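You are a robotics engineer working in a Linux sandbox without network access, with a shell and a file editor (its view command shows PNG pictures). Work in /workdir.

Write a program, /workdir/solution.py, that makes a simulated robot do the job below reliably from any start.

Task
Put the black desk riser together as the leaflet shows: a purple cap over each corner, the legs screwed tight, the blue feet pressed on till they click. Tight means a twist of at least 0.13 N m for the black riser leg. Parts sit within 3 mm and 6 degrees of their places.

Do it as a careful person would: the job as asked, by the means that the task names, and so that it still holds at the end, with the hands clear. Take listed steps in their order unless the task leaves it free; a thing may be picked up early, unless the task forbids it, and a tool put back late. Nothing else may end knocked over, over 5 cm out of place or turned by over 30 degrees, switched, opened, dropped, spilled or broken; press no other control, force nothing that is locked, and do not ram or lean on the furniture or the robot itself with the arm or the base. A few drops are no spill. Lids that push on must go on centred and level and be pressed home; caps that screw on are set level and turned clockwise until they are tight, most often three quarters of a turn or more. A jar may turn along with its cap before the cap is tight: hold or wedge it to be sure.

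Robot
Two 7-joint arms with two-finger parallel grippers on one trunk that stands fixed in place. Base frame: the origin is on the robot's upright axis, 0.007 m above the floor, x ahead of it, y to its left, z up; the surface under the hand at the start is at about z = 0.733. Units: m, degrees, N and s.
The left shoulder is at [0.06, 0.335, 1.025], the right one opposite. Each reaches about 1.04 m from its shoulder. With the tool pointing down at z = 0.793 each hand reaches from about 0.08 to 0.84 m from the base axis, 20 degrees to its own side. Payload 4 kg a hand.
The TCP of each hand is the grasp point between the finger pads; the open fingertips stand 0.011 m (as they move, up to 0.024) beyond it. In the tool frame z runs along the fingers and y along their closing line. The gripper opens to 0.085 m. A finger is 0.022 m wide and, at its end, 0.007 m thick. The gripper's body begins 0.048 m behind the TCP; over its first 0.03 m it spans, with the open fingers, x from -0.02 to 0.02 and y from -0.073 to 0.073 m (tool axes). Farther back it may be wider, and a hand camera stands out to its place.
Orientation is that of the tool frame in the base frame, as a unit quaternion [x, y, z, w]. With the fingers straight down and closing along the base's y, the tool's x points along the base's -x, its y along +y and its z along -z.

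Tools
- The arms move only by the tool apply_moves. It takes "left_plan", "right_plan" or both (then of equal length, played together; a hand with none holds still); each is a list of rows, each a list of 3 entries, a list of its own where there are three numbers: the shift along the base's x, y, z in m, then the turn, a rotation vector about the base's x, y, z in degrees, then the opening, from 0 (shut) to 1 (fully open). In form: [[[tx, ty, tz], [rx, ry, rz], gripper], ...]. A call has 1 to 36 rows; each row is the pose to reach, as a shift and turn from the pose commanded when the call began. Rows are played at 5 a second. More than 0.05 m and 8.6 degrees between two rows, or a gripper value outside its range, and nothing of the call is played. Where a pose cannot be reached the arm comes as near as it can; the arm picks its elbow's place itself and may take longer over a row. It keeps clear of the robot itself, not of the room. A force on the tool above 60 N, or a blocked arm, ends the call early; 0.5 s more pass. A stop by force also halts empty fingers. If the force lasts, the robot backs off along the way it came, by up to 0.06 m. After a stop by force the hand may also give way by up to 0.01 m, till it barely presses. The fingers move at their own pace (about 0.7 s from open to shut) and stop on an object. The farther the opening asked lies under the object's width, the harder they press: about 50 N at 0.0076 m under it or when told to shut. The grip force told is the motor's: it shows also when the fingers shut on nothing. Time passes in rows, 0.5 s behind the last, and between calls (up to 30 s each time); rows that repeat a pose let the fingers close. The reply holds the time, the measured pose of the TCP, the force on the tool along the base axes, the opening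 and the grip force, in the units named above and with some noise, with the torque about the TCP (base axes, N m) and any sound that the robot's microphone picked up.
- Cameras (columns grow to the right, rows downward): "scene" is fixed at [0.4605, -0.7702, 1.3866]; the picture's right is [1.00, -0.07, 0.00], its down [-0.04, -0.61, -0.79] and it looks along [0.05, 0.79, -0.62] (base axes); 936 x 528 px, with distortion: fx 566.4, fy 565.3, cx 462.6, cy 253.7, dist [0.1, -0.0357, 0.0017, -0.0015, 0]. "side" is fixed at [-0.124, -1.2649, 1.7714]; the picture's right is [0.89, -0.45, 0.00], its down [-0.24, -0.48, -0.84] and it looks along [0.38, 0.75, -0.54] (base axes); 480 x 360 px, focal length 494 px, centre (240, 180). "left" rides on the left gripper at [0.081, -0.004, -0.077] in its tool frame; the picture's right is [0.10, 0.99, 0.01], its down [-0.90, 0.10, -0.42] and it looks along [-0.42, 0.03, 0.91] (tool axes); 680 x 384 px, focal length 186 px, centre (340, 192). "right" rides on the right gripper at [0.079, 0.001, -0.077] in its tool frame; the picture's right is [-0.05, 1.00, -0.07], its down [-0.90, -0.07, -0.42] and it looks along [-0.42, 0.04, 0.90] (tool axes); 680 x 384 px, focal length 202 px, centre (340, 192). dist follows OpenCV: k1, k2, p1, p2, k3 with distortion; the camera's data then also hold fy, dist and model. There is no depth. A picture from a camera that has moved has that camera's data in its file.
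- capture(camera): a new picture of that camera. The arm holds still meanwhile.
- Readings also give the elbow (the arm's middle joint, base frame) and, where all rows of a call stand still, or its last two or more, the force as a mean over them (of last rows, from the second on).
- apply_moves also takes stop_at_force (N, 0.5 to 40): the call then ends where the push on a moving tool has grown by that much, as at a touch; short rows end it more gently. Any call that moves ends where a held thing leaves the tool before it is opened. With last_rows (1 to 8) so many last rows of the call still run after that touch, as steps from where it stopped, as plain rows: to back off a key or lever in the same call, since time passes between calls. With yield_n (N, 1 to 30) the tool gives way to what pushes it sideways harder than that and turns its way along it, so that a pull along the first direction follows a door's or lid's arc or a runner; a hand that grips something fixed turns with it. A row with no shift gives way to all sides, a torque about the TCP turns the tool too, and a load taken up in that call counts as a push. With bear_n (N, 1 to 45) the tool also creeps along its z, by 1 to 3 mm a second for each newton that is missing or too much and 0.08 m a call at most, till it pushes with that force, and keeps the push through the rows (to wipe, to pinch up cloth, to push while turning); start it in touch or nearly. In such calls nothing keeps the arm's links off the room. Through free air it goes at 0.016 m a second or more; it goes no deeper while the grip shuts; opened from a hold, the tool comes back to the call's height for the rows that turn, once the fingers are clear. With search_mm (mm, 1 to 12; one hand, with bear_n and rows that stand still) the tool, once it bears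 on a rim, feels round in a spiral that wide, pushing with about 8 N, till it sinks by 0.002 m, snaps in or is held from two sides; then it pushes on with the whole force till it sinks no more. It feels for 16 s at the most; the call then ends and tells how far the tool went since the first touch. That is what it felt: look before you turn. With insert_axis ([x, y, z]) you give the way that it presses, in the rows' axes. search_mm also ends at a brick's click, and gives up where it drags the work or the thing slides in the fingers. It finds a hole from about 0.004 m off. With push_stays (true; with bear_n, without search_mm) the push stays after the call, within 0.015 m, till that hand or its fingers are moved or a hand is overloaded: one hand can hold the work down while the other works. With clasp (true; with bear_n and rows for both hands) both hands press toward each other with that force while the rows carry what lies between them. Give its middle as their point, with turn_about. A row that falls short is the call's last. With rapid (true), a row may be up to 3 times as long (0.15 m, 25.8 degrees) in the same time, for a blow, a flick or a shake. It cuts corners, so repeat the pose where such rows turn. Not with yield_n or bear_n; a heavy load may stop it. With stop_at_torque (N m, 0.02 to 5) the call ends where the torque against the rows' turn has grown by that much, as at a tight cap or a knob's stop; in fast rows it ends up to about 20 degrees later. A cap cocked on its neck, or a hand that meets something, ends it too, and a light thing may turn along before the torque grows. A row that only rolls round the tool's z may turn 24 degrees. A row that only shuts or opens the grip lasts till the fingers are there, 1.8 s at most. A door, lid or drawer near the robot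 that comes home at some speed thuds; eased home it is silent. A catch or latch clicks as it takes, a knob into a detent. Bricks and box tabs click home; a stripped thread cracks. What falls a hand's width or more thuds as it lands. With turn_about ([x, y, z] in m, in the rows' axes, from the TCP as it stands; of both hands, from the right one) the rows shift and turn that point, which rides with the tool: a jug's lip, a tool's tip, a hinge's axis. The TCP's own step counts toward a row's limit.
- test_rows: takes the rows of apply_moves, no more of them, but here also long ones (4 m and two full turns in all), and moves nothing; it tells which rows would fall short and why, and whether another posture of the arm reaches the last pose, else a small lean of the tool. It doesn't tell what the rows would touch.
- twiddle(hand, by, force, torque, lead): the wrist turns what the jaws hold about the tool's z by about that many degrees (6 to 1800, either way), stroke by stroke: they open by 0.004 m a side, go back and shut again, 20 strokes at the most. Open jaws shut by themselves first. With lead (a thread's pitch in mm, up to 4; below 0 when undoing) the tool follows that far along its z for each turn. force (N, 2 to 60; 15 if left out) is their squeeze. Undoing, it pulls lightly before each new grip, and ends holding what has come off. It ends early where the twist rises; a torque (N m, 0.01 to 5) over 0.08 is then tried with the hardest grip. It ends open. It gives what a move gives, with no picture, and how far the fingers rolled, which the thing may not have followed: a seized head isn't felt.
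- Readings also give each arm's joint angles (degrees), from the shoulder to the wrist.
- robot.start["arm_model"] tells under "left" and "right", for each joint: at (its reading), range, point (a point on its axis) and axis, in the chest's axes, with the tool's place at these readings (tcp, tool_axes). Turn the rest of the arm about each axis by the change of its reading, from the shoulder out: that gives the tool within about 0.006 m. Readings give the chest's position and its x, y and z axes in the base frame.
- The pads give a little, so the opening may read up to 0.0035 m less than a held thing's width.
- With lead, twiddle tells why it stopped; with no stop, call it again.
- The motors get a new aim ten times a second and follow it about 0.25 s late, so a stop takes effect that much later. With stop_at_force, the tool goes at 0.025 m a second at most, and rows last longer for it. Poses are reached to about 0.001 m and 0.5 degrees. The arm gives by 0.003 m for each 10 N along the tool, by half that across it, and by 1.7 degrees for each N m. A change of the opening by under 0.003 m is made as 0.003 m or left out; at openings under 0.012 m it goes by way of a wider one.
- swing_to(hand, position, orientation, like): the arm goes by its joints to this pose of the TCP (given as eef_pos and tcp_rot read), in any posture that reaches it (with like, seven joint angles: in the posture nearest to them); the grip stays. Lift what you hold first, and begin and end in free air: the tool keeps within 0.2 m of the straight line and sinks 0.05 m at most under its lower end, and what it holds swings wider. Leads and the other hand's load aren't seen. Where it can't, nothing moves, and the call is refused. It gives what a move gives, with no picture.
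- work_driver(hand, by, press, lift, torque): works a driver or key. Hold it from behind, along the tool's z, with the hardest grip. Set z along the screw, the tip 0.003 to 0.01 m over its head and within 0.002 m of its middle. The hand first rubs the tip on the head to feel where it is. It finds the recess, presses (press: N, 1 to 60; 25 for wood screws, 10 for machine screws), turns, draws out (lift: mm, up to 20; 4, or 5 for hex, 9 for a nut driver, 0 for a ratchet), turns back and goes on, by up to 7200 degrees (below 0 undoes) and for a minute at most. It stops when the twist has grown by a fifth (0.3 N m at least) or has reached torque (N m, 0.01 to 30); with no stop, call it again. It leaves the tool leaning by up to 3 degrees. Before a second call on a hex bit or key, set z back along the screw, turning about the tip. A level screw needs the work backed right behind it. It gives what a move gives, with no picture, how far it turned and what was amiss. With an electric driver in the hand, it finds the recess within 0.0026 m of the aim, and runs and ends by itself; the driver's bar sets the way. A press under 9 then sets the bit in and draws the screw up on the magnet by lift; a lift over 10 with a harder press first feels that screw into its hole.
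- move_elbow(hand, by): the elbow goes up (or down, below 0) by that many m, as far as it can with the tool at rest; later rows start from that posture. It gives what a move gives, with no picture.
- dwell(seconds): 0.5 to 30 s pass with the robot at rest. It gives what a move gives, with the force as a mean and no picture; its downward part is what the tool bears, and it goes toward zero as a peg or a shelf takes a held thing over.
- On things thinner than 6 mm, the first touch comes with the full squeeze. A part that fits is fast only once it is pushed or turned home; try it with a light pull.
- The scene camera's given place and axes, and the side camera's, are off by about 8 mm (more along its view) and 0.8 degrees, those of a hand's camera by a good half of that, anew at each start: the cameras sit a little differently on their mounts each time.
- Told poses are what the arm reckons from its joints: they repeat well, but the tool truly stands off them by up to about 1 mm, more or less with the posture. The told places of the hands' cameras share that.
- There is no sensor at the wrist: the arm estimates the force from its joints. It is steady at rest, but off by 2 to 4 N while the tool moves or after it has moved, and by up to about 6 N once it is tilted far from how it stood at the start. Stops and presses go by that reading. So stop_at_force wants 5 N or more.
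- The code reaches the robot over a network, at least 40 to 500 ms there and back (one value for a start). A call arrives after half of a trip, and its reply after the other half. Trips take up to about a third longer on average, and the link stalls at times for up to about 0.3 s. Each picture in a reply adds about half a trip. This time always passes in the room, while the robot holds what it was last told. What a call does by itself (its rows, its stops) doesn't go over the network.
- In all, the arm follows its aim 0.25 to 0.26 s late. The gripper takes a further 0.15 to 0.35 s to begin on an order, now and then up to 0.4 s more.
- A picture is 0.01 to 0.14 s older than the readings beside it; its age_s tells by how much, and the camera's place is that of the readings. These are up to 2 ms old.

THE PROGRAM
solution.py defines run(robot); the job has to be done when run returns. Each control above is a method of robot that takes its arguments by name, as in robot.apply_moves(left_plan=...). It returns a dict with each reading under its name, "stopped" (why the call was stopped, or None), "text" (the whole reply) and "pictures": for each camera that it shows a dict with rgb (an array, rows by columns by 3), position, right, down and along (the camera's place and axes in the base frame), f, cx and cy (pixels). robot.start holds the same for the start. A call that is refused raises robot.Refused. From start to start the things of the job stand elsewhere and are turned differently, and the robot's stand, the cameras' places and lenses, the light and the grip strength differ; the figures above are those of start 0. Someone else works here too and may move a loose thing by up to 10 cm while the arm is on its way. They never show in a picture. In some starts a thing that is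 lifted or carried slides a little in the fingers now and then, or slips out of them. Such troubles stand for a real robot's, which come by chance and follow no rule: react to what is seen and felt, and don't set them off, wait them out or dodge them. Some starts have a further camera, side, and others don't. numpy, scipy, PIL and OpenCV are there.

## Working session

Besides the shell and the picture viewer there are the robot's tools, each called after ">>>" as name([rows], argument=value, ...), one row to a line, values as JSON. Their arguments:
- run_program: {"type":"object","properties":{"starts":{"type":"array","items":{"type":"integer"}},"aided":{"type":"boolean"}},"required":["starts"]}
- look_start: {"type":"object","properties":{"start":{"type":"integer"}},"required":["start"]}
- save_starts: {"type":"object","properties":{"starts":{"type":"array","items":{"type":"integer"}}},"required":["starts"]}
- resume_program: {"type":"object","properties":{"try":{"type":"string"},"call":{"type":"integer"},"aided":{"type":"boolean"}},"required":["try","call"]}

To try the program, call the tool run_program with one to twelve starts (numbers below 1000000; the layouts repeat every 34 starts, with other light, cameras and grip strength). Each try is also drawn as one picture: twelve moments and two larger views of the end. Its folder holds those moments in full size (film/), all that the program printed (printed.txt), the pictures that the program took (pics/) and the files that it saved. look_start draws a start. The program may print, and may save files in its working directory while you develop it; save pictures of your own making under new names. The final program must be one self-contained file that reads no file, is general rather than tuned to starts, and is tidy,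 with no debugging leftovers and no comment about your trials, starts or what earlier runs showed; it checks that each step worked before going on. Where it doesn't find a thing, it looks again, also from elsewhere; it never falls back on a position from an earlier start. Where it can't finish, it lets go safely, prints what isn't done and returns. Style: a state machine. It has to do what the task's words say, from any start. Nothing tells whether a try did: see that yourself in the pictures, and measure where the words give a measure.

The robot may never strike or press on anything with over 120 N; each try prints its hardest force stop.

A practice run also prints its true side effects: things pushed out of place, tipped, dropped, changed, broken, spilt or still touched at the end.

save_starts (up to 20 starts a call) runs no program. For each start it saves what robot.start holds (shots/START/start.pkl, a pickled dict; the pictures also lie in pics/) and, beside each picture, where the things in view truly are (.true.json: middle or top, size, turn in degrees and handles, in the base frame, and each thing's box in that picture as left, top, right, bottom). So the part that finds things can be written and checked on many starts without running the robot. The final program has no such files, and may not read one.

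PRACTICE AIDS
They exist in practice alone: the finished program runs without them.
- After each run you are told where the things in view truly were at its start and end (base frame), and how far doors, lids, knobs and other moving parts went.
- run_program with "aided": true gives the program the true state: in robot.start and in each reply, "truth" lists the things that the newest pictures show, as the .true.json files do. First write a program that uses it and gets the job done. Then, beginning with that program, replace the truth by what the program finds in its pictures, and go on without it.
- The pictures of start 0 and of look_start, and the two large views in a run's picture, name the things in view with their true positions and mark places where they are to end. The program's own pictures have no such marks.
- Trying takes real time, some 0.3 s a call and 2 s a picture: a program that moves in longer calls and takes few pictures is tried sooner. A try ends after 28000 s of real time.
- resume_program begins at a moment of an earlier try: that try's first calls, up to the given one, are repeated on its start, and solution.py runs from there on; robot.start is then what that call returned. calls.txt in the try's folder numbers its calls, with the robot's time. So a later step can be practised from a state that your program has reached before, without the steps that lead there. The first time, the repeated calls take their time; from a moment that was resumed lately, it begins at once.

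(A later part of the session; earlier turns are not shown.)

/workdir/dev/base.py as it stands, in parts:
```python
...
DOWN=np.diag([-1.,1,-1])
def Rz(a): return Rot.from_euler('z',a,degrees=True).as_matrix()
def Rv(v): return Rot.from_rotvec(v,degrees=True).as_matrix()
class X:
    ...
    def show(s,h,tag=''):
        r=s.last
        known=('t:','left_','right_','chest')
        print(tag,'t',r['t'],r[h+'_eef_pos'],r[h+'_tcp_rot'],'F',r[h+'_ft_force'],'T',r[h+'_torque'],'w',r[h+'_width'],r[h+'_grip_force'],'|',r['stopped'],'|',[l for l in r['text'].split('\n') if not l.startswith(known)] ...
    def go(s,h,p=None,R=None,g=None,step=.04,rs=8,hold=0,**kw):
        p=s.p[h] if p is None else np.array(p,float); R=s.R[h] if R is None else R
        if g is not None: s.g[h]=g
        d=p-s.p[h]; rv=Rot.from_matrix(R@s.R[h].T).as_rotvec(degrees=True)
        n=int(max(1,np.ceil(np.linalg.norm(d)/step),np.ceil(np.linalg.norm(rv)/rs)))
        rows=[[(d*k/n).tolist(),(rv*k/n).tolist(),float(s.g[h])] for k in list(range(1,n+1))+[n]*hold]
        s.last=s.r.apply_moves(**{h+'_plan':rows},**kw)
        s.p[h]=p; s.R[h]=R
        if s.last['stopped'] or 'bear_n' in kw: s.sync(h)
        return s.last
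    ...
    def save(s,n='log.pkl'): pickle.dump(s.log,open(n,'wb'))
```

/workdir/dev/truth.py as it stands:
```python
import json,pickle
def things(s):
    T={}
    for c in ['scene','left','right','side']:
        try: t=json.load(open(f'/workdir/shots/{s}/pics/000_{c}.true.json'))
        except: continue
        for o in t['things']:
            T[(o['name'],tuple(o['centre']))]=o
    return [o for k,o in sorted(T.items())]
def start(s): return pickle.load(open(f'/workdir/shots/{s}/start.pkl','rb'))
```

```bash
cd /workdir; ls runs/003_start0 runs/003_start0/pics; head -c 1500 runs/003_start0/printed.txt; cat runs/003_start0/calls.txt | cut -c1-150 | head -8; python3 -c "
import pickle,cv2,numpy as np
L=pickle.load(open('runs/003_start0/log.pkl','rb'))
ims=[list(r['pictures'].values())[0]['rgb'][...,::-1] for r in L]
ims=[ims[i] for i in (1,2,3,7,8,9)]
cv2.imwrite('/tmp/v.png',np.vstack([np.hstack(ims[i*2:i*2+2]) for i in range(3)]))
"
```

```text
runs/003_start0:
calls.txt
film
film.png
log.pkl
pics
printed.txt
solution.py

runs/003_start0/pics:
000_left.json
000_left.png
000_right.json
000_right.png
000_scene.json
000_scene.png
000_side.json
000_side.png
002_right.json
002_right.png
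004_left.json
004_left.png
007_left.json
007_left.png
009_left.json
009_left.png
012_left.json
012_left.png
014_left.json
014_left.png
016_left.json
016_left.png
020_left.json
020_left.png
022_left.json
022_left.png
025_right.json
025_right.png
/workdir/runs/003_start0 ['stopped', 'text', 't', 'left_eef_pos', 'left_tcp_rot', 'left_ft_force', 'left_torque', 'left_width', 'left_grip_force', 'left_joint angles', 'left_elbow', 'right_eef_pos', 'right_tcp_rot', 'right_ft_force', 'right_torque', 'right_width', 'right_grip_force', 'right_joint angles', 'right_elbow', 'chest position', 'chest axes', 'truth', 'pictures', 'arm_model']
<class 'list'> [{'name': 'black riser top', 'centre': [0.522, -0.028, 0.745], 'size': [0.323, 0.215, 0.025], 'yaw': -90.0, 'tilt': 0, 'foot_top_z': [0.733, 0.757]}, {'name': 'purple corner cap', 'centre': [0.578, 0.415, 0.748], 'size': [0.058, 0.058, 0.03], 'yaw': 101.0, 'tilt': 0, 'foot_top_z': [0.733, 0.763]}, {
1.1466567516326904
t: 1.8
left_eef_pos: [0.4336, 0.1537, 1.0704]
left_tcp_rot: [-0.001, 1.0, -0.001, 0.001]
left_ft_force: [0.2, 0.8, -0.9]
left_torque: [-0.07, 0.03, 0.0]
left_width: 0.0851
left_grip_force: 0.0
left_joint angles: [1.0, 17.0, -32.9, 84.8, 9.2, 80.8, 145.7]
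left_elbow: [0.1799, 0.334, 1.428]
right_eef_pos: [0.4198, -0.3006, 1.05]
right_tcp_rot: [0.001, 1.0, 0.001, 0.001]
right_ft_force: [0.7, 1.0, -0.4]
right_torque: [-0.2, 0.19, 0.02]
right_width: 0.0851
right_grip_force: 0.0
right_joint angles: [-24.8, 10.3, -34.8, 96.4, 6.0, 75.1, 168.9]
right_elbow: [0.122, -0.366, 1.4389]
right joints allow a turn about the tool's z of: [350.0, -10.0]
chest position: [-0.0002, 0.0001, 1.0248]
chest axes: [[1.0, -0.0001, 0.0], [0.0001, 1.0, 0.0], [0.0, 0.0, 1.0]]
['stopped', 'text',1 1.8 s apply_moves
2 2.0 s capture
3 4.5 s apply_moves
4 4.7 s capture
5 7.3 s apply_moves
6 7.5 s capture
7 9.9 s apply_moves
8 10.1 s capture
```

View /tmp/v.png

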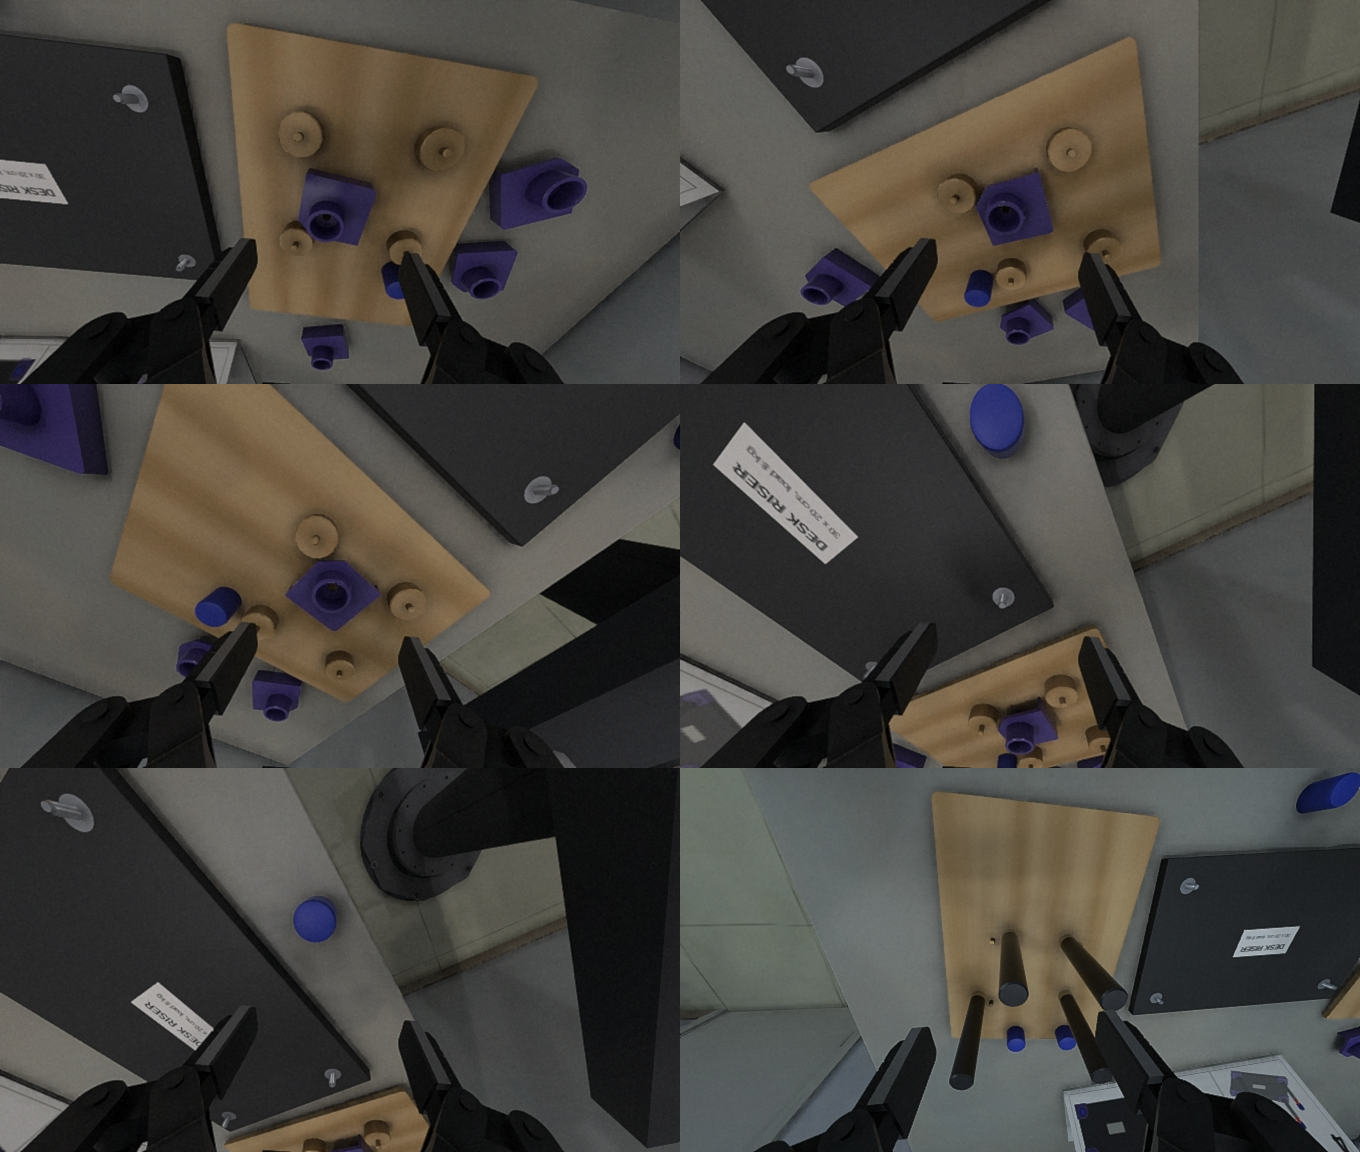

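```bash
cd /workdir && python3 - <<'E'
import sys; sys.path.insert(0,'dev')
from truth import *
print(set((c,tuple(sorted(p)),p['rgb'].shape) for s in range(34) for c,p in start(s)['pictures'].items()))
for s in range(0,34,3):
    d=start(s); print(d['left_tcp_rot'],d['right_tcp_rot'],d['left_joint angles'],d['right_joint angles'],d['chest position'])
E
sed -i "s/if s.last\['stopped'\] or 'bear_n' in kw/if s.last['stopped'] or 'out of reach' in s.last['text'] or 'bear_n' in kw/" dev/base.py
cat dev/base.py - > solution.py <<'E'
def run(robot):
    x=X(robot)
    def cap(h,tag):
        r=x.cap(h,tag); r['read']=x.last
    x.go('right',[.35,-.45,1.05],Rz(60)@DOWN)
    c=np.array([.522,-.028,.745])
    for h,park in(('left',[.35,.40,1.05]),('right',[.35,-.45,1.05])):
        for yaw,z,tilt in [(10,.2,0),(60,.1,0),(90,.12,25),(140,.18,0),(180,.10,0),(230,.2,0),(270,.12,-20)]:
            R=Rz(yaw)@DOWN@Rv([0,tilt,0])
            x.go(h,c-R[:,2]*z,R); x.show(h); print(x.last[h+'_joint angles']); cap(h,'top')
        x.go(h,park,Rz(90)@DOWN)
    c=np.array([.744,.261,.75])
    x.go('left',[.6,.26,.9],Rz(0)@DOWN)
    c=np.array([.486,.424,.75])
    for yaw,z,tilt in [(0,.035,0),(60,.04,0),(120,.035,0),(180,.04,0),(240,.035,0),(300,.04,0),(240,.04,-30),(120,.04,-30),(30,.04,-30)]:
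        R=Rz(yaw)@DOWN@Rv([0,tilt,0])
        x.go('left',c-R[:,2]*z+R[:,0]*.02+[0,0,.005],R); x.show('left'); print(x.last['left_joint angles'],x.last['left_elbow']); cap('left','cap')
    x.go('left',[.5,.2,.95],Rz(0)@DOWN)
    for yaw in (0,90,180,270):
        x.go('left',[.5,.0,.85],Rz(yaw)@DOWN); cap('scene','hand%d'%yaw)
    x.go('left',[.5,.0,.85],g=0,hold=4); cap('scene','handshut'); cap('left','shut')
    x.go('left',[.5,.0,.85],g=.5,hold=4); cap('scene','handhalf'); cap('left','half')
    x.save()
E
```

```text
{('right', ('age_s', 'along', 'cx', 'cy', 'down', 'f', 'position', 'rgb', 'right'), (384, 680, 3)), ('scene', ('age_s', 'along', 'cx', 'cy', 'dist', 'down', 'f', 'fy', 'model', 'position', 'rgb', 'right'), (528, 936, 3)), ('side', ('age_s', 'along', 'cx', 'cy', 'down', 'f', 'position', 'rgb', 'right'), (360, 480, 3)), ('left', ('age_s', 'along', 'cx', 'cy', 'down', 'f', 'position', 'rgb', 'right'), (384, 680, 3))}
[-0.001, 1.0, -0.001, 0.001] [0.0, 1.0, 0.0, 0.0] [1.0, 17.0, -32.9, 84.8, 9.2, 80.8, 145.8] [0.4, 20.3, -39.0, 81.1, 12.7, 83.1, 140.8] [-0.0002, 0.0001, 1.0248]
[0.0, 1.0, 0.0, 0.0] [0.0, 1.0, 0.0, 0.001] [16.0, 23.8, -24.3, 80.3, 9.8, 78.0, 139.5] [38.5, 26.5, 68.8, 84.1, -24.7, 85.9, -150.1] [-0.0, -0.0002, 1.0248]
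[0.001, 1.0, 0.0, 0.0] [0.0, 1.0, 0.0, 0.001] [15.5, 30.4, 40.2, 82.7, -19.8, 74.2, -153.8] [-7.4, 25.4, 36.7, 79.1, -15.1, 80.3, -136.0] [-0.0002, 0.0, 1.0248]
[0.001, 1.0, 0.0, 0.0] [0.0, 1.0, 0.0, 0.0] [-30.1, 36.4, -77.3, 80.5, 35.3, 90.2, 135.9] [-33.2, 42.2, -67.6, 84.2, 39.1, 79.7, 144.0] [-0.0, -0.0001, 1.0248]
[0.0, 1.0, 0.0, 0.0] [0.0, 1.0, 0.0, 0.0] [-50.6, 24.3, -75.2, 90.2, 23.6, 83.7, 154.0] [21.5, 23.6, -17.9, 76.1, 7.1, 81.5, 140.9] [0.0003, 0.0001, 1.0247]
[0.0, 1.0, 0.0, 0.0] [0.0, 1.0, -0.001, 0.001] [24.0, 37.7, -17.4, 48.7, 10.6, 94.8, 143.0] [36.9, 28.5, 74.3, 88.6, -27.5, 83.7, -141.4] [-0.0001, 0.0001, 1.0248]
[0.0, 1.0, 0.0, 0.0] [0.001, 1.0, 0.0, 0.0] [-27.4, 30.4, -58.9, 91.8, 26.9, 73.2, 144.0] [-7.2, 30.6, -43.1, 78.5, 20.7, 79.0, 144.0] [0.0001, 0.0, 1.0249]
[-0.001, 1.0, 0.0, 0.0] [0.0, 1.0, 0.0, 0.0] [-16.0, 26.4, -45.2, 85.0, 18.9, 76.5, 149.3] [-0.2, 20.5, -39.5, 82.6, 13.0, 81.5, 140.6] [-0.0, -0.0001, 1.0248]
[-0.002, 1.0, -0.001, 0.001] [0.0, 1.0, 0.001, 0.0] [-19.8, 25.5, -49.0, 83.5, 19.2, 79.6, 150.0] [-24.9, 31.2, -62.4, 83.1, 27.5, 82.1, 142.2] [0.0002, -0.0, 1.0249]
[0.0, 1.0, 0.0, 0.001] [0.0, 1.0, 0.0, 0.0] [116.3, -38.7, 75.6, 95.1, 37.5, 94.8, 139.2] [36.9, 16.7, -7.5, 86.1, 2.2, 77.2, 135.5] [-0.0003, -0.0001, 1.0247]
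[-0.001, 1.0, 0.0, 0.001] [0.003, 1.0, 0.002, -0.001] [-9.1, 28.5, -40.7, 83.0, 18.8, 75.3, 147.1] [-24.1, 30.5, -61.7, 81.3, 26.5, 83.7, 142.7] [-0.0001, -0.0001, 1.0248]
[0.0, 1.0, 0.0, 0.001] [0.0, 1.0, 0.001, 0.0] [-1.6, 32.5, 41.5, 79.2, -21.6, 76.3, -136.3] [46.3, 22.0, -0.7, 81.7, 0.2, 76.3, 133.0] [-0.0002, 0.0001, 1.0248]
```

>>> run_program(starts=[0], aided=true)

```text
start 0: the program ran to its end; ended at 100 s after 65 calls; force stops 0; side effects: none; picture: runs/004_start0/film.png
truly, at the start (base frame, m): black riser top middle [0.522, -0.028, 0.745], turned -90.0 degrees; purple corner cap middle [0.578, 0.415, 0.748], turned 101.0 degrees; purple corner cap middle [0.744, 0.261, 0.748], turned 105.0 degrees; purple corner cap middle [0.486, 0.424, 0.748], turned -65.0 degrees; purple corner cap middle [0.516, 0.253, 0.757], turned 82.0 degrees; black riser leg middle [0.583, -0.295, 0.804], turned -61.0 degrees; blue foot middle [0.591, 0.325, 0.755], turned -149.0 degrees; black riser leg middle [0.573, -0.416, 0.804], turned 123.0 degrees; blue foot middle [0.384, 0.012, 0.746], turned 126.0 degrees; black riser leg middle [0.502, -0.297, 0.804], turned 28.0 degrees; blue foot middle [0.651, -0.295, 0.755], turned -114.0 degrees; black riser leg middle [0.49, -0.367, 0.804], turned -6.0 degrees; blue foot middle [0.645, -0.369, 0.755], turned 55.0 degrees; corner cap board middle [0.54, 0.273, 0.748], turned -93.0 degrees; leg board middle [0.51, -0.336, 0.743], turned -97.0 degrees
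truly, at the end (base frame, m): black riser top middle [0.522, -0.028, 0.745], turned -90.0 degrees; purple corner cap middle [0.578, 0.415, 0.748], turned 101.0 degrees; purple corner cap middle [0.744, 0.261, 0.748], turned 105.0 degrees; purple corner cap middle [0.486, 0.424, 0.748], turned -65.0 degrees; purple corner cap middle [0.516, 0.253, 0.757], turned 82.0 degrees; black riser leg middle [0.583, -0.295, 0.804], turned -61.0 degrees; blue foot middle [0.591, 0.325, 0.755], turned -149.0 degrees; black riser leg middle [0.573, -0.416, 0.804], turned 123.0 degrees; blue foot middle [0.384, 0.012, 0.746], turned 126.0 degrees; black riser leg middle [0.502, -0.297, 0.804], turned 28.0 degrees; blue foot middle [0.651, -0.295, 0.755], turned -114.0 degrees; black riser leg middle [0.49, -0.367, 0.804], turned -6.0 degrees; blue foot middle [0.645, -0.369, 0.755], turned 55.0 degrees; corner cap board middle [0.54, 0.273, 0.748], turned -93.0 degrees; leg board middle [0.51, -0.336, 0.743], turned -97.0 degrees; riser leaflet middle [0.882, -0.069, 0.865], turned -84.0 degrees
(1 is at the shoulder); short by 0.003 m and 8.0 degrees)', "left joints allow a turn about the tool's z of: [350.0, 0.0]"]
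[31.0, 96.8, 115.7, 110.8, -87.4, 116.5, -175.2] [0.4251, 0.1279, 0.969]
 t 59.9 [0.4808, 0.4063, 0.7938] [-0.603, 0.798, -0.001, 0.0] F [-3.7, -0.1, -0.5] T [-0.08, -0.39, -0.1] w 0.0851 0.1 | None | ['left hand out of reach, approached as far as the arm can: row 1 (row 1: joint 6, 7 at its end (1 is at the shoulder); short by 0.002 m and 8.0 degrees)', "left joints allow a turn about the tool's z of: [350.0, 0.0]"]
[31.0, 96.8, 115.7, 110.8, -87.4, 116.5, -175.2] [0.4251, 0.1279, 0.969]
 t 61.2 [0.4807, 0.4063, 0.7938] [-0.603, 0.798, -0.001, 0.0] F [-3.8, -0.1, -0.4] T [-0.06, -0.4, -0.1] w 0.0851 0.0 | None | ['left hand out of reach, approached as far as the arm can: row 1 (row 1: joint 6, 7 at its end (1 is at the shoulder); short by 0.002 m and 8.0 degrees)', "left joints allow a turn about the tool's z of: [350.0, 0.0]"]
[31.0, 96.8, 115.7, 110.8, -87.4, 116.5, -175.2] [0.4251, 0.1279, 0.969]
 t 65.6 [0.4751, 0.4415, 0.7949] [0.498, 0.867, -0.002, 0.001] F [-1.4, -1.4, 0.4] T [0.22, -0.15, -0.1] w 0.0851 0.0 | None | ["left joints allow a turn about the tool's z of: [340.0, -130.0]"]
[30.3, 76.1, 93.4, 110.4, -75.8, 88.5, -39.9] [0.42, 0.134, 1.1201]
 t 68.4 [0.4986, 0.4496, 0.7838] [0.786, 0.583, -0.178, 0.106] F [-2.4, 1.4, -1.1] T [-0.19, -0.34, 0.12] w 0.0851 0.1 | stopped in row 9 (left hand): the arm was blocked (forearm on something outside); the commanded pose is now the measured one | ["left joints allow a turn about the tool's z of: [270.0, -180.0]", 'the left forearm leant on something, up to 37 N', 'stops so far: 1', 'stopped in row 9 (left hand): the arm was blocked (forearm on something outside); the commanded pose is now the measured one']
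[9.1, 71.8, 74.0, 87.6, -68.0, 99.5, 0.2] [0.4579, 0.276, 1.1501]
 t 72.8 [0.5034, 0.3929, 0.7788] [0.838, -0.48, -0.223, -0.13] F [-0.6, -0.2, 0.6] T [-0.21, -0.07, -0.08] w 0.0851 0.0 | None | ["left joints allow a turn about the tool's z of: [160.0, -290.0]", 'the left forearm leant on something, up to 8 N', 'stops so far: 1']
[41.7, 68.3, 65.8, 91.4, -34.2, 65.2, 86.3] [0.3601, 0.075, 1.1751]
 t 76.3 [0.4532, 0.4059, 0.7789] [-0.252, 0.933, 0.064, 0.251] F [-1.5, 1.7, 0.5] T [-0.38, -0.17, -0.14] w 0.0851 0.0 | None | ["left joints allow a turn about the tool's z of: [110.0, -360.0]", 'stops so far: 1']
[16.5, 38.2, 22.6, 142.6, -3.0, -24.8, 151.2] [0.313, 0.2608, 1.3538]
```

```bash
cd /workdir && sed -e 's/F \[.*w 0/w 0/' -e 's/"left joints allow a turn about the tool.s z of//' -e 's/"right joints allow a turn about the tool.s z of//' runs/004_start0/printed.txt | cut -c1-200 | head -32
```

```text
 t 5.0 [0.5223, -0.0285, 0.9444] [-0.085, 0.996, 0.001, 0.0] w 0.0851 0.0 | None | [: [70.0, -330.0]"]
[25.4, 45.0, -26.9, 62.4, 19.2, 76.7, 120.5]
 t 7.6 [0.5225, -0.0274, 0.8451] [-0.501, 0.866, 0.0, -0.001] w 0.0851 0.1 | None | [: [120.0, -290.0]"]
[30.3, 48.7, -14.3, 71.2, 12.0, 61.6, 74.3]
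 t 9.8 [0.5219, 0.0224, 0.8541] [-0.688, 0.692, -0.152, -0.154] w 0.0851 0.0 | None | [: [160.0, -290.0]"]
[5.9, 42.2, -24.2, 93.3, -11.6, 37.8, 76.0]
 t 12.3 [0.5219, -0.0277, 0.9259] [0.94, -0.341, 0.001, -0.002] w 0.0851 0.0 | None | [: [200.0, -210.0]"]
[41.1, 42.7, 6.8, 65.8, -4.6, 71.8, 5.2]
 t 14.6 [0.5213, -0.0285, 0.8449] [1.0, -0.002, -0.002, -0.002] w 0.0851 0.0 | None | [: [240.0, -170.0]"]
[45.4, 48.0, 15.1, 72.0, -12.7, 61.9, -28.9]
 t 17.0 [0.5222, -0.0281, 0.9447] [0.906, 0.423, -0.001, 0.0] w 0.0851 0.1 | None | [: [280.0, -120.0]"]
[51.6, 43.6, 29.7, 64.2, -20.7, 77.0, -74.3]
 t 19.3 [0.522, 0.0126, 0.8576] [0.697, 0.696, -0.123, 0.123] w 0.0851 0.0 | None | [: [340.0, -100.0]"]
[40.2, 40.9, 25.8, 91.3, -46.3, 52.9, -81.4]
 t 28.2 [0.5219, -0.0265, 0.9441] [-0.087, 0.996, 0.001, 0.0] w 0.0851 0.0 | None | [: [360.0, -60.0]"]
[2.3, 61.4, -82.5, 70.5, 60.6, 92.9, 118.4]
 t 30.7 [0.522, -0.0271, 0.8449] [-0.502, 0.865, -0.001, 0.0] w 0.0851 0.0 | None | [: [360.0, -10.0]"]
[0.9, 72.6, -84.7, 78.5, 72.0, 88.6, 162.0]
 t 32.5 [0.522, -0.0048, 0.8485] [-0.594, 0.799, -0.067, -0.068] w 0.0851 0.0 | None | ['right hand out of reach, approached as far as the arm can: row 3 (row 3: joint 7 at its end (1 is at the should
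[12.9, 81.4, -96.5, 64.0, 85.6, 110.5, 175.5]
 t 33.9 [0.5211, -0.006, 0.8496] [-0.597, 0.797, -0.067, -0.068] w 0.0851 0.1 | None | ['right hand out of reach, approached as far as the arm can: row 1 (row 1: joint 6, 7 at its end (1 is at the sho
[14.0, 86.3, -106.6, 64.6, 94.4, 117.4, 175.3]
 t 35.2 [0.5211, -0.006, 0.8497] [-0.597, 0.797, -0.067, -0.068] w 0.0851 0.0 | None | ['right hand out of reach, approached as far as the arm can: row 1 (row 1: joint 6, 7 at its end (1 is at the sho
[14.0, 86.3, -106.5, 64.6, 94.4, 117.4, 175.3]
 t 36.4 [0.52, -0.0057, 0.8495] [-0.6, 0.794, -0.067, -0.067] w 0.0851 0.1 | None | ['right hand out of reach, approached as far as the arm can: row 1 (row 1: joint 6, 7 at its end (1 is at the should
[14.0, 86.3, -106.5, 64.9, 94.3, 117.4, 175.5]
 t 41.7 [0.522, 0.0133, 0.8578] [0.698, 0.695, -0.124, 0.12] w 0.0851 0.1 | None | [: [210.0, -160.0]"]
[23.8, 70.6, -67.3, 52.4, 67.1, 104.0, 19.2]
 t 52.9 [0.4663, 0.4235, 0.7905] [0.001, 1.0, 0.001, 0.0] w 0.0851 0.0 | None | [: [360.0, -70.0]"]
[33.3, 74.0, 91.1, 113.1, -74.8, 84.7, -100.7] [0.4061, 0.117, 1.1349]
 t 56.4 [0.4754, 0.4072, 0.7954] [-0.499, 0.866, 0.0, 0.002] w 0.0851 0.0 | None | [: [360.0, -10.0]"]
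[35.5, 77.9, 95.8, 112.0, -76.8, 90.6, -162.7] [0.403, 0.1001, 1.107]
```

View /workdir/runs/004_start0/film.png

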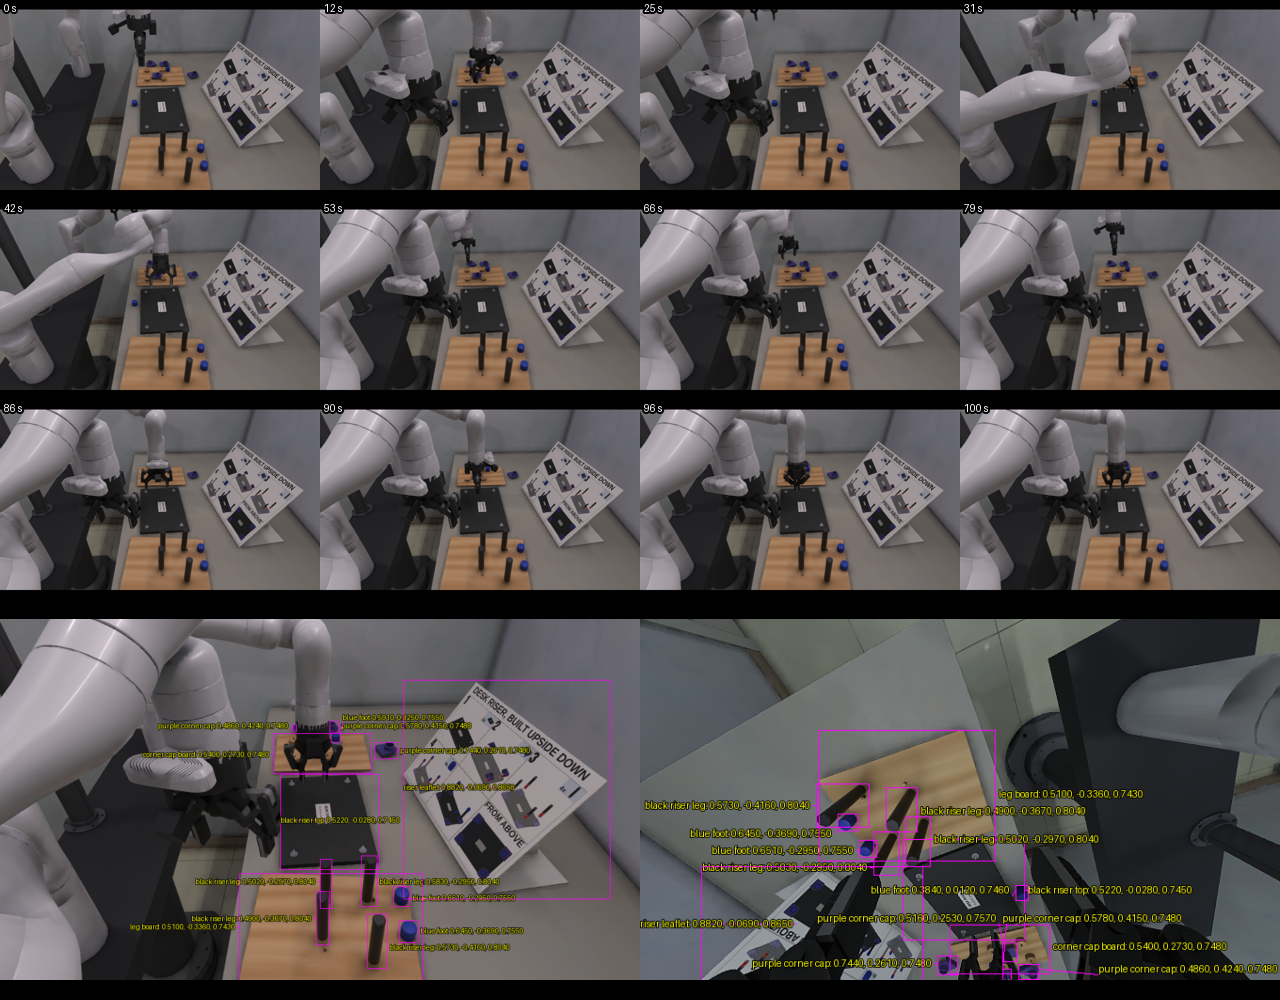

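```bash
cd /workdir && cat > dev/cam.py <<'E'
import numpy as np, cv2
def proj(p,P):
    P=np.asarray(P,float); R=np.array([p['right'],p['down'],p['along']])
    c=(P-p['position'])@R.T; z=np.maximum(c[...,2],1e-3); x=c[...,0]/z; y=c[...,1]/z
    if 'dist' in p:
        k1,k2,p1,p2,k3=p['dist']; r2=np.minimum(x*x+y*y,2); k=1+k1*r2+k2*r2*r2
        x,y=x*k+2*p1*x*y+p2*(r2+2*x*x),y*k+p1*(r2+2*y*y)+2*p2*x*y
    return np.stack([p['cx']+p['f']*x,p['cy']+p.get('fy',p['f'])*y],-1)
def ortho(p,z,x0=1.3,y0=1.0,res=.004,H=300,W=460):
    j,i=np.meshgrid(np.arange(W),np.arange(H)); P=np.stack([x0-i*res,y0-j*res,np.full(i.shape,z)],-1)
    uv=proj(p,P).astype(np.float32); return cv2.remap(np.ascontiguousarray(p['rgb'][...,::-1]),uv[...,0],uv[...,1],cv2.INTER_LINEAR)
E
python3 - <<'E'
import sys; sys.path.insert(0,'dev')
from truth import *; from cam import *
ims=[]
for s in [0,1,4,6,12,14,16,19,22,27,28,33]:
    d=start(s); z=[o for o in things(s) if 'top' in o['name']][0]['foot_top_z'][0]
    im=ortho(d['pictures']['scene'],z); im=np.clip(im*1.4,0,255).astype(np.uint8)
    for y in np.arange(-.8,1,.2): cv2.line(im,(int((1-y)/.004),290),(int((1-y)/.004),300),(0,255,255))
    cv2.line(im,(250,0),(250,300),(0,0,255)); cv2.putText(im,str(s),(5,20),0,.7,(0,255,255),2); ims.append(im)
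cv2.imwrite('/tmp/v.png',np.vstack([np.hstack(ims[i*3:i*3+3]) for i in range(4)]))
L=pickle.load(open('runs/004_start0/log.pkl','rb'))
from scipy.spatial.transform import Rotation as Rot
ims=[]
d=start(0); 
def plane(p,pos,R,ax):
    j,i=np.meshgrid(np.arange(500),np.arange(700)); P=pos+((j-250)*.0006)[...,None]*R[:,ax]+((i-640)*.0006)[...,None]*R[:,2]
    uv=proj(p,P).astype(np.float32); im=cv2.remap(np.ascontiguousarray(p['rgb'][...,::-1]),uv[...,0],uv[...,1],cv2.INTER_CUBIC)
    im=(255*(im/255)**.6).astype(np.uint8)
    for k in range(-3,4): cv2.line(im,(int(250+k*.05/.0006),0),(int(250+k*.05/.0006),700),(0,255,255) if k else (0,0,255))
    for k in range(0,8): cv2.line(im,(0,int(640-k*.05/.0006)),(500,int(640-k*.05/.0006)),(0,255,255) if k else (0,0,255))
    return im
for s,h,ax in [(4,'right',0),(16,'right',0),(1,'right',1)]:
    d=start(s); ims.append(plane(d['pictures']['scene'],np.array(d[h+'_eef_pos']),Rot.from_quat(d[h+'_tcp_rot']).as_matrix(),ax))
cv2.imwrite('/tmp/w.png',np.hstack(ims))
E
```

```text
(no output)
```

View /tmp/v.png

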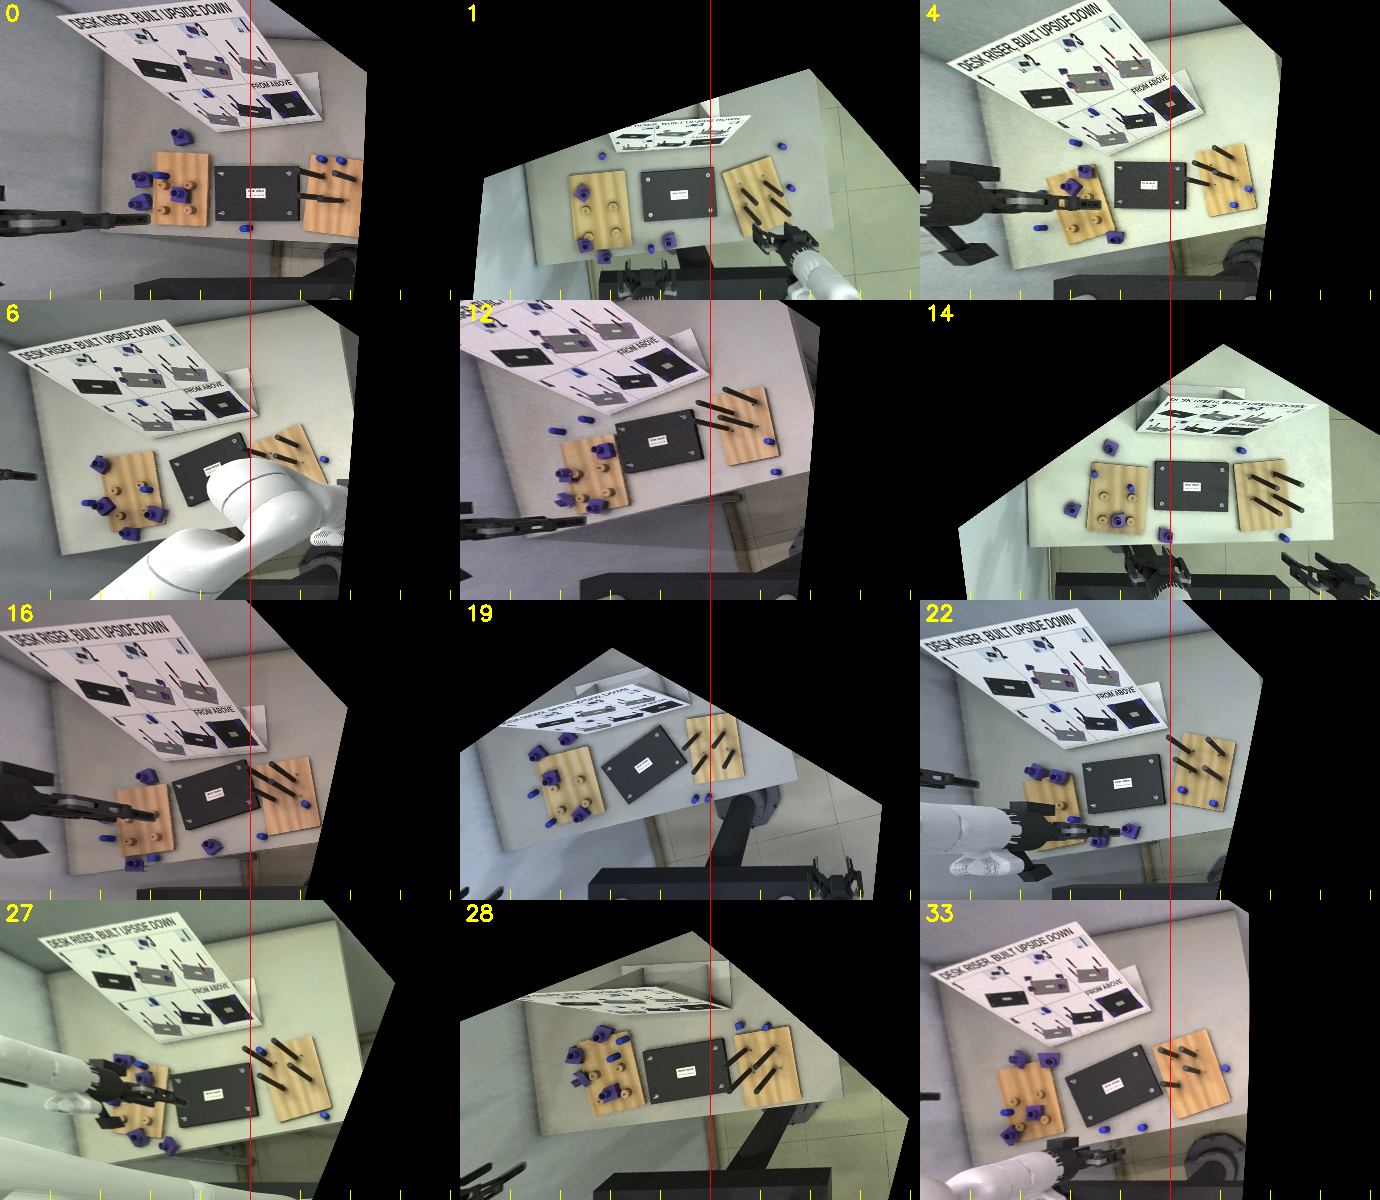

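View /tmp/w.png

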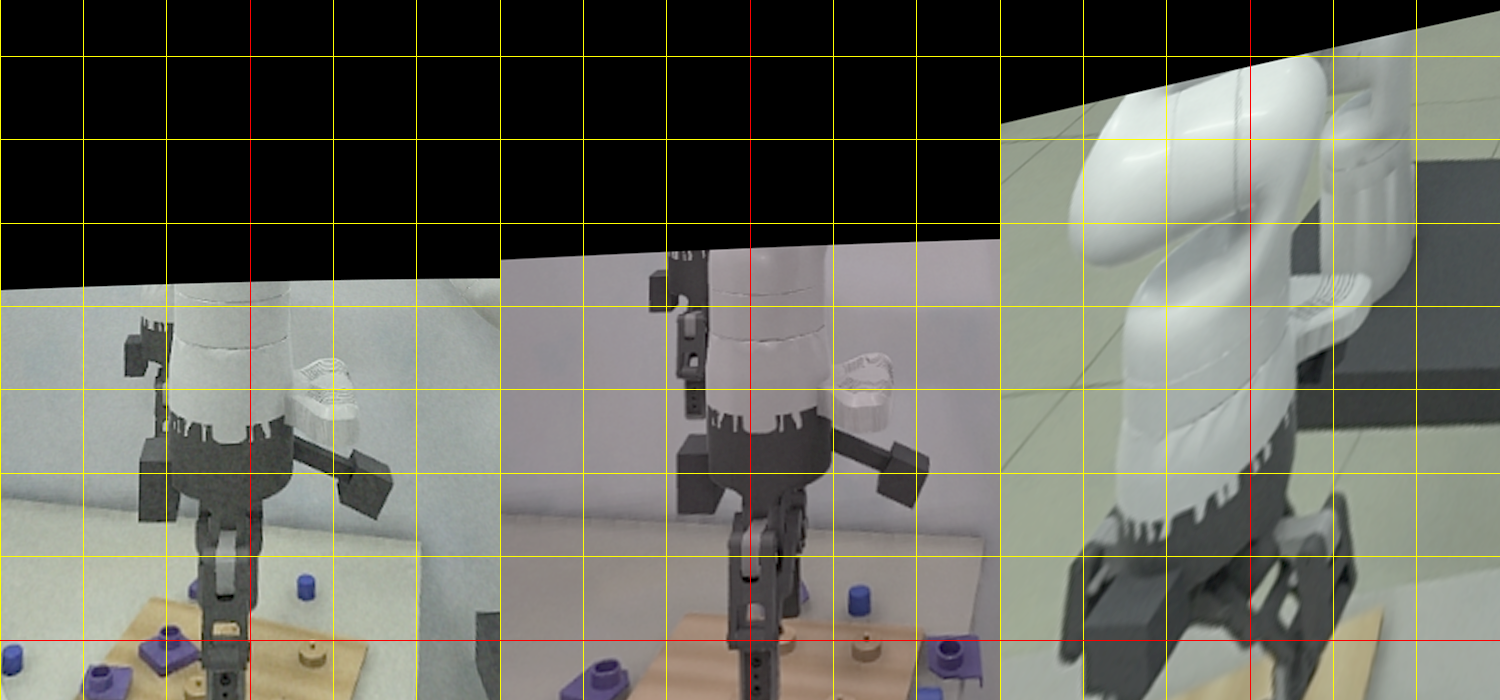

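```bash
cd /workdir && cat >> dev/base.py <<'E'
class Kin:
    def __init__(s,start,h):
        m=start['arm_model'][h]; C=np.array(start['chest axes']).T; o=np.array(start['chest position'])
        s.q0=np.array(m['at']); s.pt=np.array(m['point'])@C.T+o; s.ax=np.array(m['axis'])@C.T; s.ax/=np.linalg.norm(s.ax,axis=1)[:,None]
        s.tcp=C@m['tcp']+o; s.R=C@np.array(m['tool_axes']).T; s.rng=np.array(m['range']); s.sg=1 if h=='left' else -1
    def fk(s,q):
        R=np.eye(3);t=np.zeros(3);P=[];A=[]
        for i in range(7):
            P.append(R@s.pt[i]+t);A.append(R@s.ax[i])
            r=Rv(s.ax[i]*(q[i]-s.q0[i])); t=t+R@(s.pt[i]-r@s.pt[i]); R=R@r
        return R@s.tcp+t,R@s.R,np.array(P),np.array(A)
    def ik(s,p,R):
        w=np.array(p)-.31*R[:,2]-s.pt[1]; q=np.array([-s.sg*np.degrees(np.arctan2(w[1],w[0])),35,0,90,0,55,0.])
        fr=[0,1,3,4,5,6]
        for it in range(60):
            t,r,P,A=s.fk(q); e=np.r_[p-t,.3*Rot.from_matrix(R@r.T).as_rotvec()]
            if it==0:
                q[6]+=np.degrees(e[3:]@A[6]/.3); continue
            if np.linalg.norm(e)<1e-4: break
            J=np.c_[np.cross(A,t-P),.3*A].T[:,fr]
            q[fr]+=np.clip(np.degrees(np.linalg.solve(J.T@J+1e-4*np.eye(6),J.T@e)),-15,15)
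        q[6]=(q[6]+180)%360-180
        return q
def swing(x,h,p,R):
    q=Kin(x.r.start,h).ik(np.array(p,float),R); t=time.time()
    x.last=x.r.swing_to(hand=h,position=[float(v) for v in p],orientation=Rot.from_matrix(R).as_quat().tolist(),like=q.tolist())
    x.p[h]=np.array(p,float); x.R[h]=R
    print('swing',q.round(0),x.last[h+'_joint angles'],round(time.time()-t,1)); x.show(h)
E
cat dev/base.py - > solution.py <<'E'
def run(robot):
    x=X(robot)
    def cap(h,tag):
        r=x.cap(h,tag); r['read']=x.last
    h='left'
    # right camera looks sideways at the show point
    Rr=np.array([[0,0,-1.],[-1,0,0],[0,1,0]]).T; Rr[:,1]=np.cross(Rr[:,2],Rr[:,0])
    swing(x,'right',[.5,-.12,1.08],Rr)
    show=np.array([.5,-.07,1.08])
    a=np.radians(82)
    for name,p,yaw in [('cap',[.486,.424,.77],90),('foot',[.591,.325,.772],90)]:
        p=np.array(p)
        if name=='cap': p[:2]+=[-.0028,.0078]
        R=Rz(yaw)@DOWN
        if name=='foot': R=Rz(180)@DOWN
        swing(x,h,p+[0,0,.1],R); x.go(h,g=.6,hold=2); cap(h,name+'above')
        x.go(h,p,R,stop_at_force=10); x.show(h,'down'); cap(h,name+'at')
        x.go(h,g=0); x.show(h,'shut'); cap(h,name+'shut')
        x.go(h,p+[0,0,.1]); x.show(h,'up'); cap(h,name+'up')
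        for yaw in (60,130,200,270):
            swing(x,h,show,Rz(yaw)@DOWN); cap('right',name+'show')
        swing(x,h,p+[0,0,.1],R); cap(h,name+'back')
        x.go(h,p,R,stop_at_force=10); x.show(h,'down')
        x.go(h,g=.6); x.go(h,p+[0,0,.1])
    x.save()
E
```

```text
(no output)
```

>>> run_program(starts=[0], aided=true)

```text
start 0: the program ran to its end; ended at 114 s after 45 calls; force stops 0; side effects: none; picture: runs/005_start0/film.png
truly, at the start (base frame, m): black riser top middle [0.522, -0.028, 0.745], turned -90.0 degrees; purple corner cap middle [0.578, 0.415, 0.748], turned 101.0 degrees; purple corner cap middle [0.744, 0.261, 0.748], turned 105.0 degrees; purple corner cap middle [0.486, 0.424, 0.748], turned -65.0 degrees; purple corner cap middle [0.516, 0.253, 0.757], turned 82.0 degrees; black riser leg middle [0.583, -0.295, 0.804], turned -61.0 degrees; blue foot middle [0.591, 0.325, 0.755], turned -149.0 degrees; black riser leg middle [0.573, -0.416, 0.804], turned 123.0 degrees; blue foot middle [0.384, 0.012, 0.746], turned 126.0 degrees; black riser leg middle [0.502, -0.297, 0.804], turned 28.0 degrees; blue foot middle [0.651, -0.295, 0.755], turned -114.0 degrees; black riser leg middle [0.49, -0.367, 0.804], turned -6.0 degrees; blue foot middle [0.645, -0.369, 0.755], turned 55.0 degrees; corner cap board middle [0.54, 0.273, 0.748], turned -93.0 degrees; leg board middle [0.51, -0.336, 0.743], turned -97.0 degrees
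truly, at the end (base frame, m): black riser top middle [0.522, -0.028, 0.745], turned -90.0 degrees; purple corner cap middle [0.578, 0.415, 0.748], turned 101.0 degrees; purple corner cap middle [0.744, 0.261, 0.748], turned 105.0 degrees; purple corner cap middle [0.49, 0.423, 0.748], turned -64.0 degrees; purple corner cap middle [0.516, 0.253, 0.757], turned 82.0 degrees; black riser leg middle [0.583, -0.295, 0.804], turned -61.0 degrees; blue foot middle [0.59, 0.325, 0.755], turned -149.0 degrees; black riser leg middle [0.573, -0.416, 0.804], turned 123.0 degrees; blue foot middle [0.384, 0.012, 0.746], turned 126.0 degrees; black riser leg middle [0.502, -0.297, 0.804], turned 28.0 degrees; blue foot middle [0.651, -0.295, 0.755], turned -114.0 degrees; black riser leg middle [0.49, -0.367, 0.804], turned -6.0 degrees; blue foot middle [0.645, -0.369, 0.755], turned 55.0 degrees; corner cap board middle [0.54, 0.273, 0.748], turned -93.0 degrees; leg board middle [0.51, -0.336, 0.743], turned -97.0 degrees
04.  -0.  47. 104.] [-15.2, 29.1, -2.0, 103.7, 1.2, 47.2, 102.5] 14.9
 t 55.0 [0.483, 0.4317, 0.87] [0.708, -0.707, 0.001, 0.0] F [0.5, -0.4, 0.1] T [0.02, 0.12, -0.07] w 0.0308 50.1 | None | []
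down t 60.1 [0.4834, 0.4319, 0.7713] [0.708, -0.707, 0.001, 0.0] F [-1.9, -0.3, 5.7] T [0.04, -0.29, -0.01] w 0.0308 49.9 | None | ["left joints allow a turn about the tool's z of: [130.0, -340.0]"]
swing [ 0. 39.  0. 83. -0. 57. -0.] [0.6, 39.3, 0.4, 83.3, -0.5, 57.5, 0.1] 3.6
 t 69.0 [0.591, 0.3245, 0.8721] [1.0, -0.001, -0.001, 0.002] F [-1.0, 1.1, -1.3] T [-0.2, -0.04, -0.11] w 0.0514 0.1 | None | []
down t 75.4 [0.5911, 0.3248, 0.7724] [1.0, -0.001, -0.001, 0.002] F [-3.4, -0.1, 0.5] T [-0.02, -0.53, -0.01] w 0.0511 0.0 | None | ["left joints allow a turn about the tool's z of: [220.0, -220.0]"]
shut t 77.2 [0.5912, 0.3247, 0.7716] [1.0, -0.001, -0.001, 0.002] F [-3.1, -0.4, 0.6] T [-0.04, -0.47, 0.07] w 0.0273 49.5 | None | ["left joints allow a turn about the tool's z of: [220.0, -220.0]"]
up t 78.9 [0.5908, 0.3246, 0.872] [1.0, -0.001, -0.001, 0.002] F [-1.8, -0.2, 0.1] T [0.03, -0.25, -0.11] w 0.0273 49.5 | None | ["left joints allow a turn about the tool's z of: [220.0, -220.0]"]
swing [ 42.  43.   0.  37.  -0. 100.  78.] [41.2, 42.6, -3.2, 37.5, 2.3, 99.9, 76.9] 6.3
 t 84.1 [0.4996, -0.0699, 1.0797] [-0.499, 0.866, 0.0, 0.002] F [-0.1, -0.9, 0.7] T [0.11, -0.09, -0.05] w 0.0273 49.8 | None | []
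swing [ 42.  43.   0.  37.  -0. 100.   8.] [42.0, 42.8, -0.1, 36.8, 0.0, 100.4, 7.9] 5.3
 t 88.8 [0.5003, -0.0697, 1.0803] [0.906, -0.423, -0.001, 0.0] F [-0.7, 1.8, 0.7] T [-0.29, -0.2, -0.18] w 0.0273 50.0 | None | []
swing [ 42.  43.   0.  37.  -0. 100. -62.] [42.4, 42.8, 0.6, 36.9, -0.3, 100.4, -62.1] 5.8
 t 93.6 [0.4999, -0.0702, 1.0801] [0.985, 0.174, 0.001, -0.001] F [-1.3, 0.0, 0.3] T [0.06, -0.16, -0.16] w 0.0273 50.0 | None | []
swing [  42.   43.    0.   37.   -0.  100. -132.] [43.2, 42.5, 3.1, 37.4, -2.1, 100.1, -131.0] 4.9
 t 98.3 [0.4998, -0.0702, 1.0801] [0.708, 0.706, 0.001, 0.001] F [-1.5, -0.9, -0.8] T [0.07, -0.28, -0.1] w 0.0273 49.4 | None | []
swing [ 0. 39.  0. 83. -0. 57. -0.] [-0.4, 39.3, -1.3, 83.3, 1.0, 57.5, -1.1] 9.1
 t 106.2 [0.5906, 0.3251, 0.8719] [1.0, 0.0, -0.001, 0.0] F [-0.8, -1.3, 1.1] T [0.14, -0.09, -0.04] w 0.0273 50.0 | None | []
down t 111.2 [0.5905, 0.3251, 0.7716] [1.0, 0.0, -0.002, 0.0] F [-1.2, 0.3, -0.2] T [-0.12, -0.06, -0.01] w 0.0273 50.2 | None | ["left joints allow a turn about the tool's z of: [220.0, -220.0]"]
```

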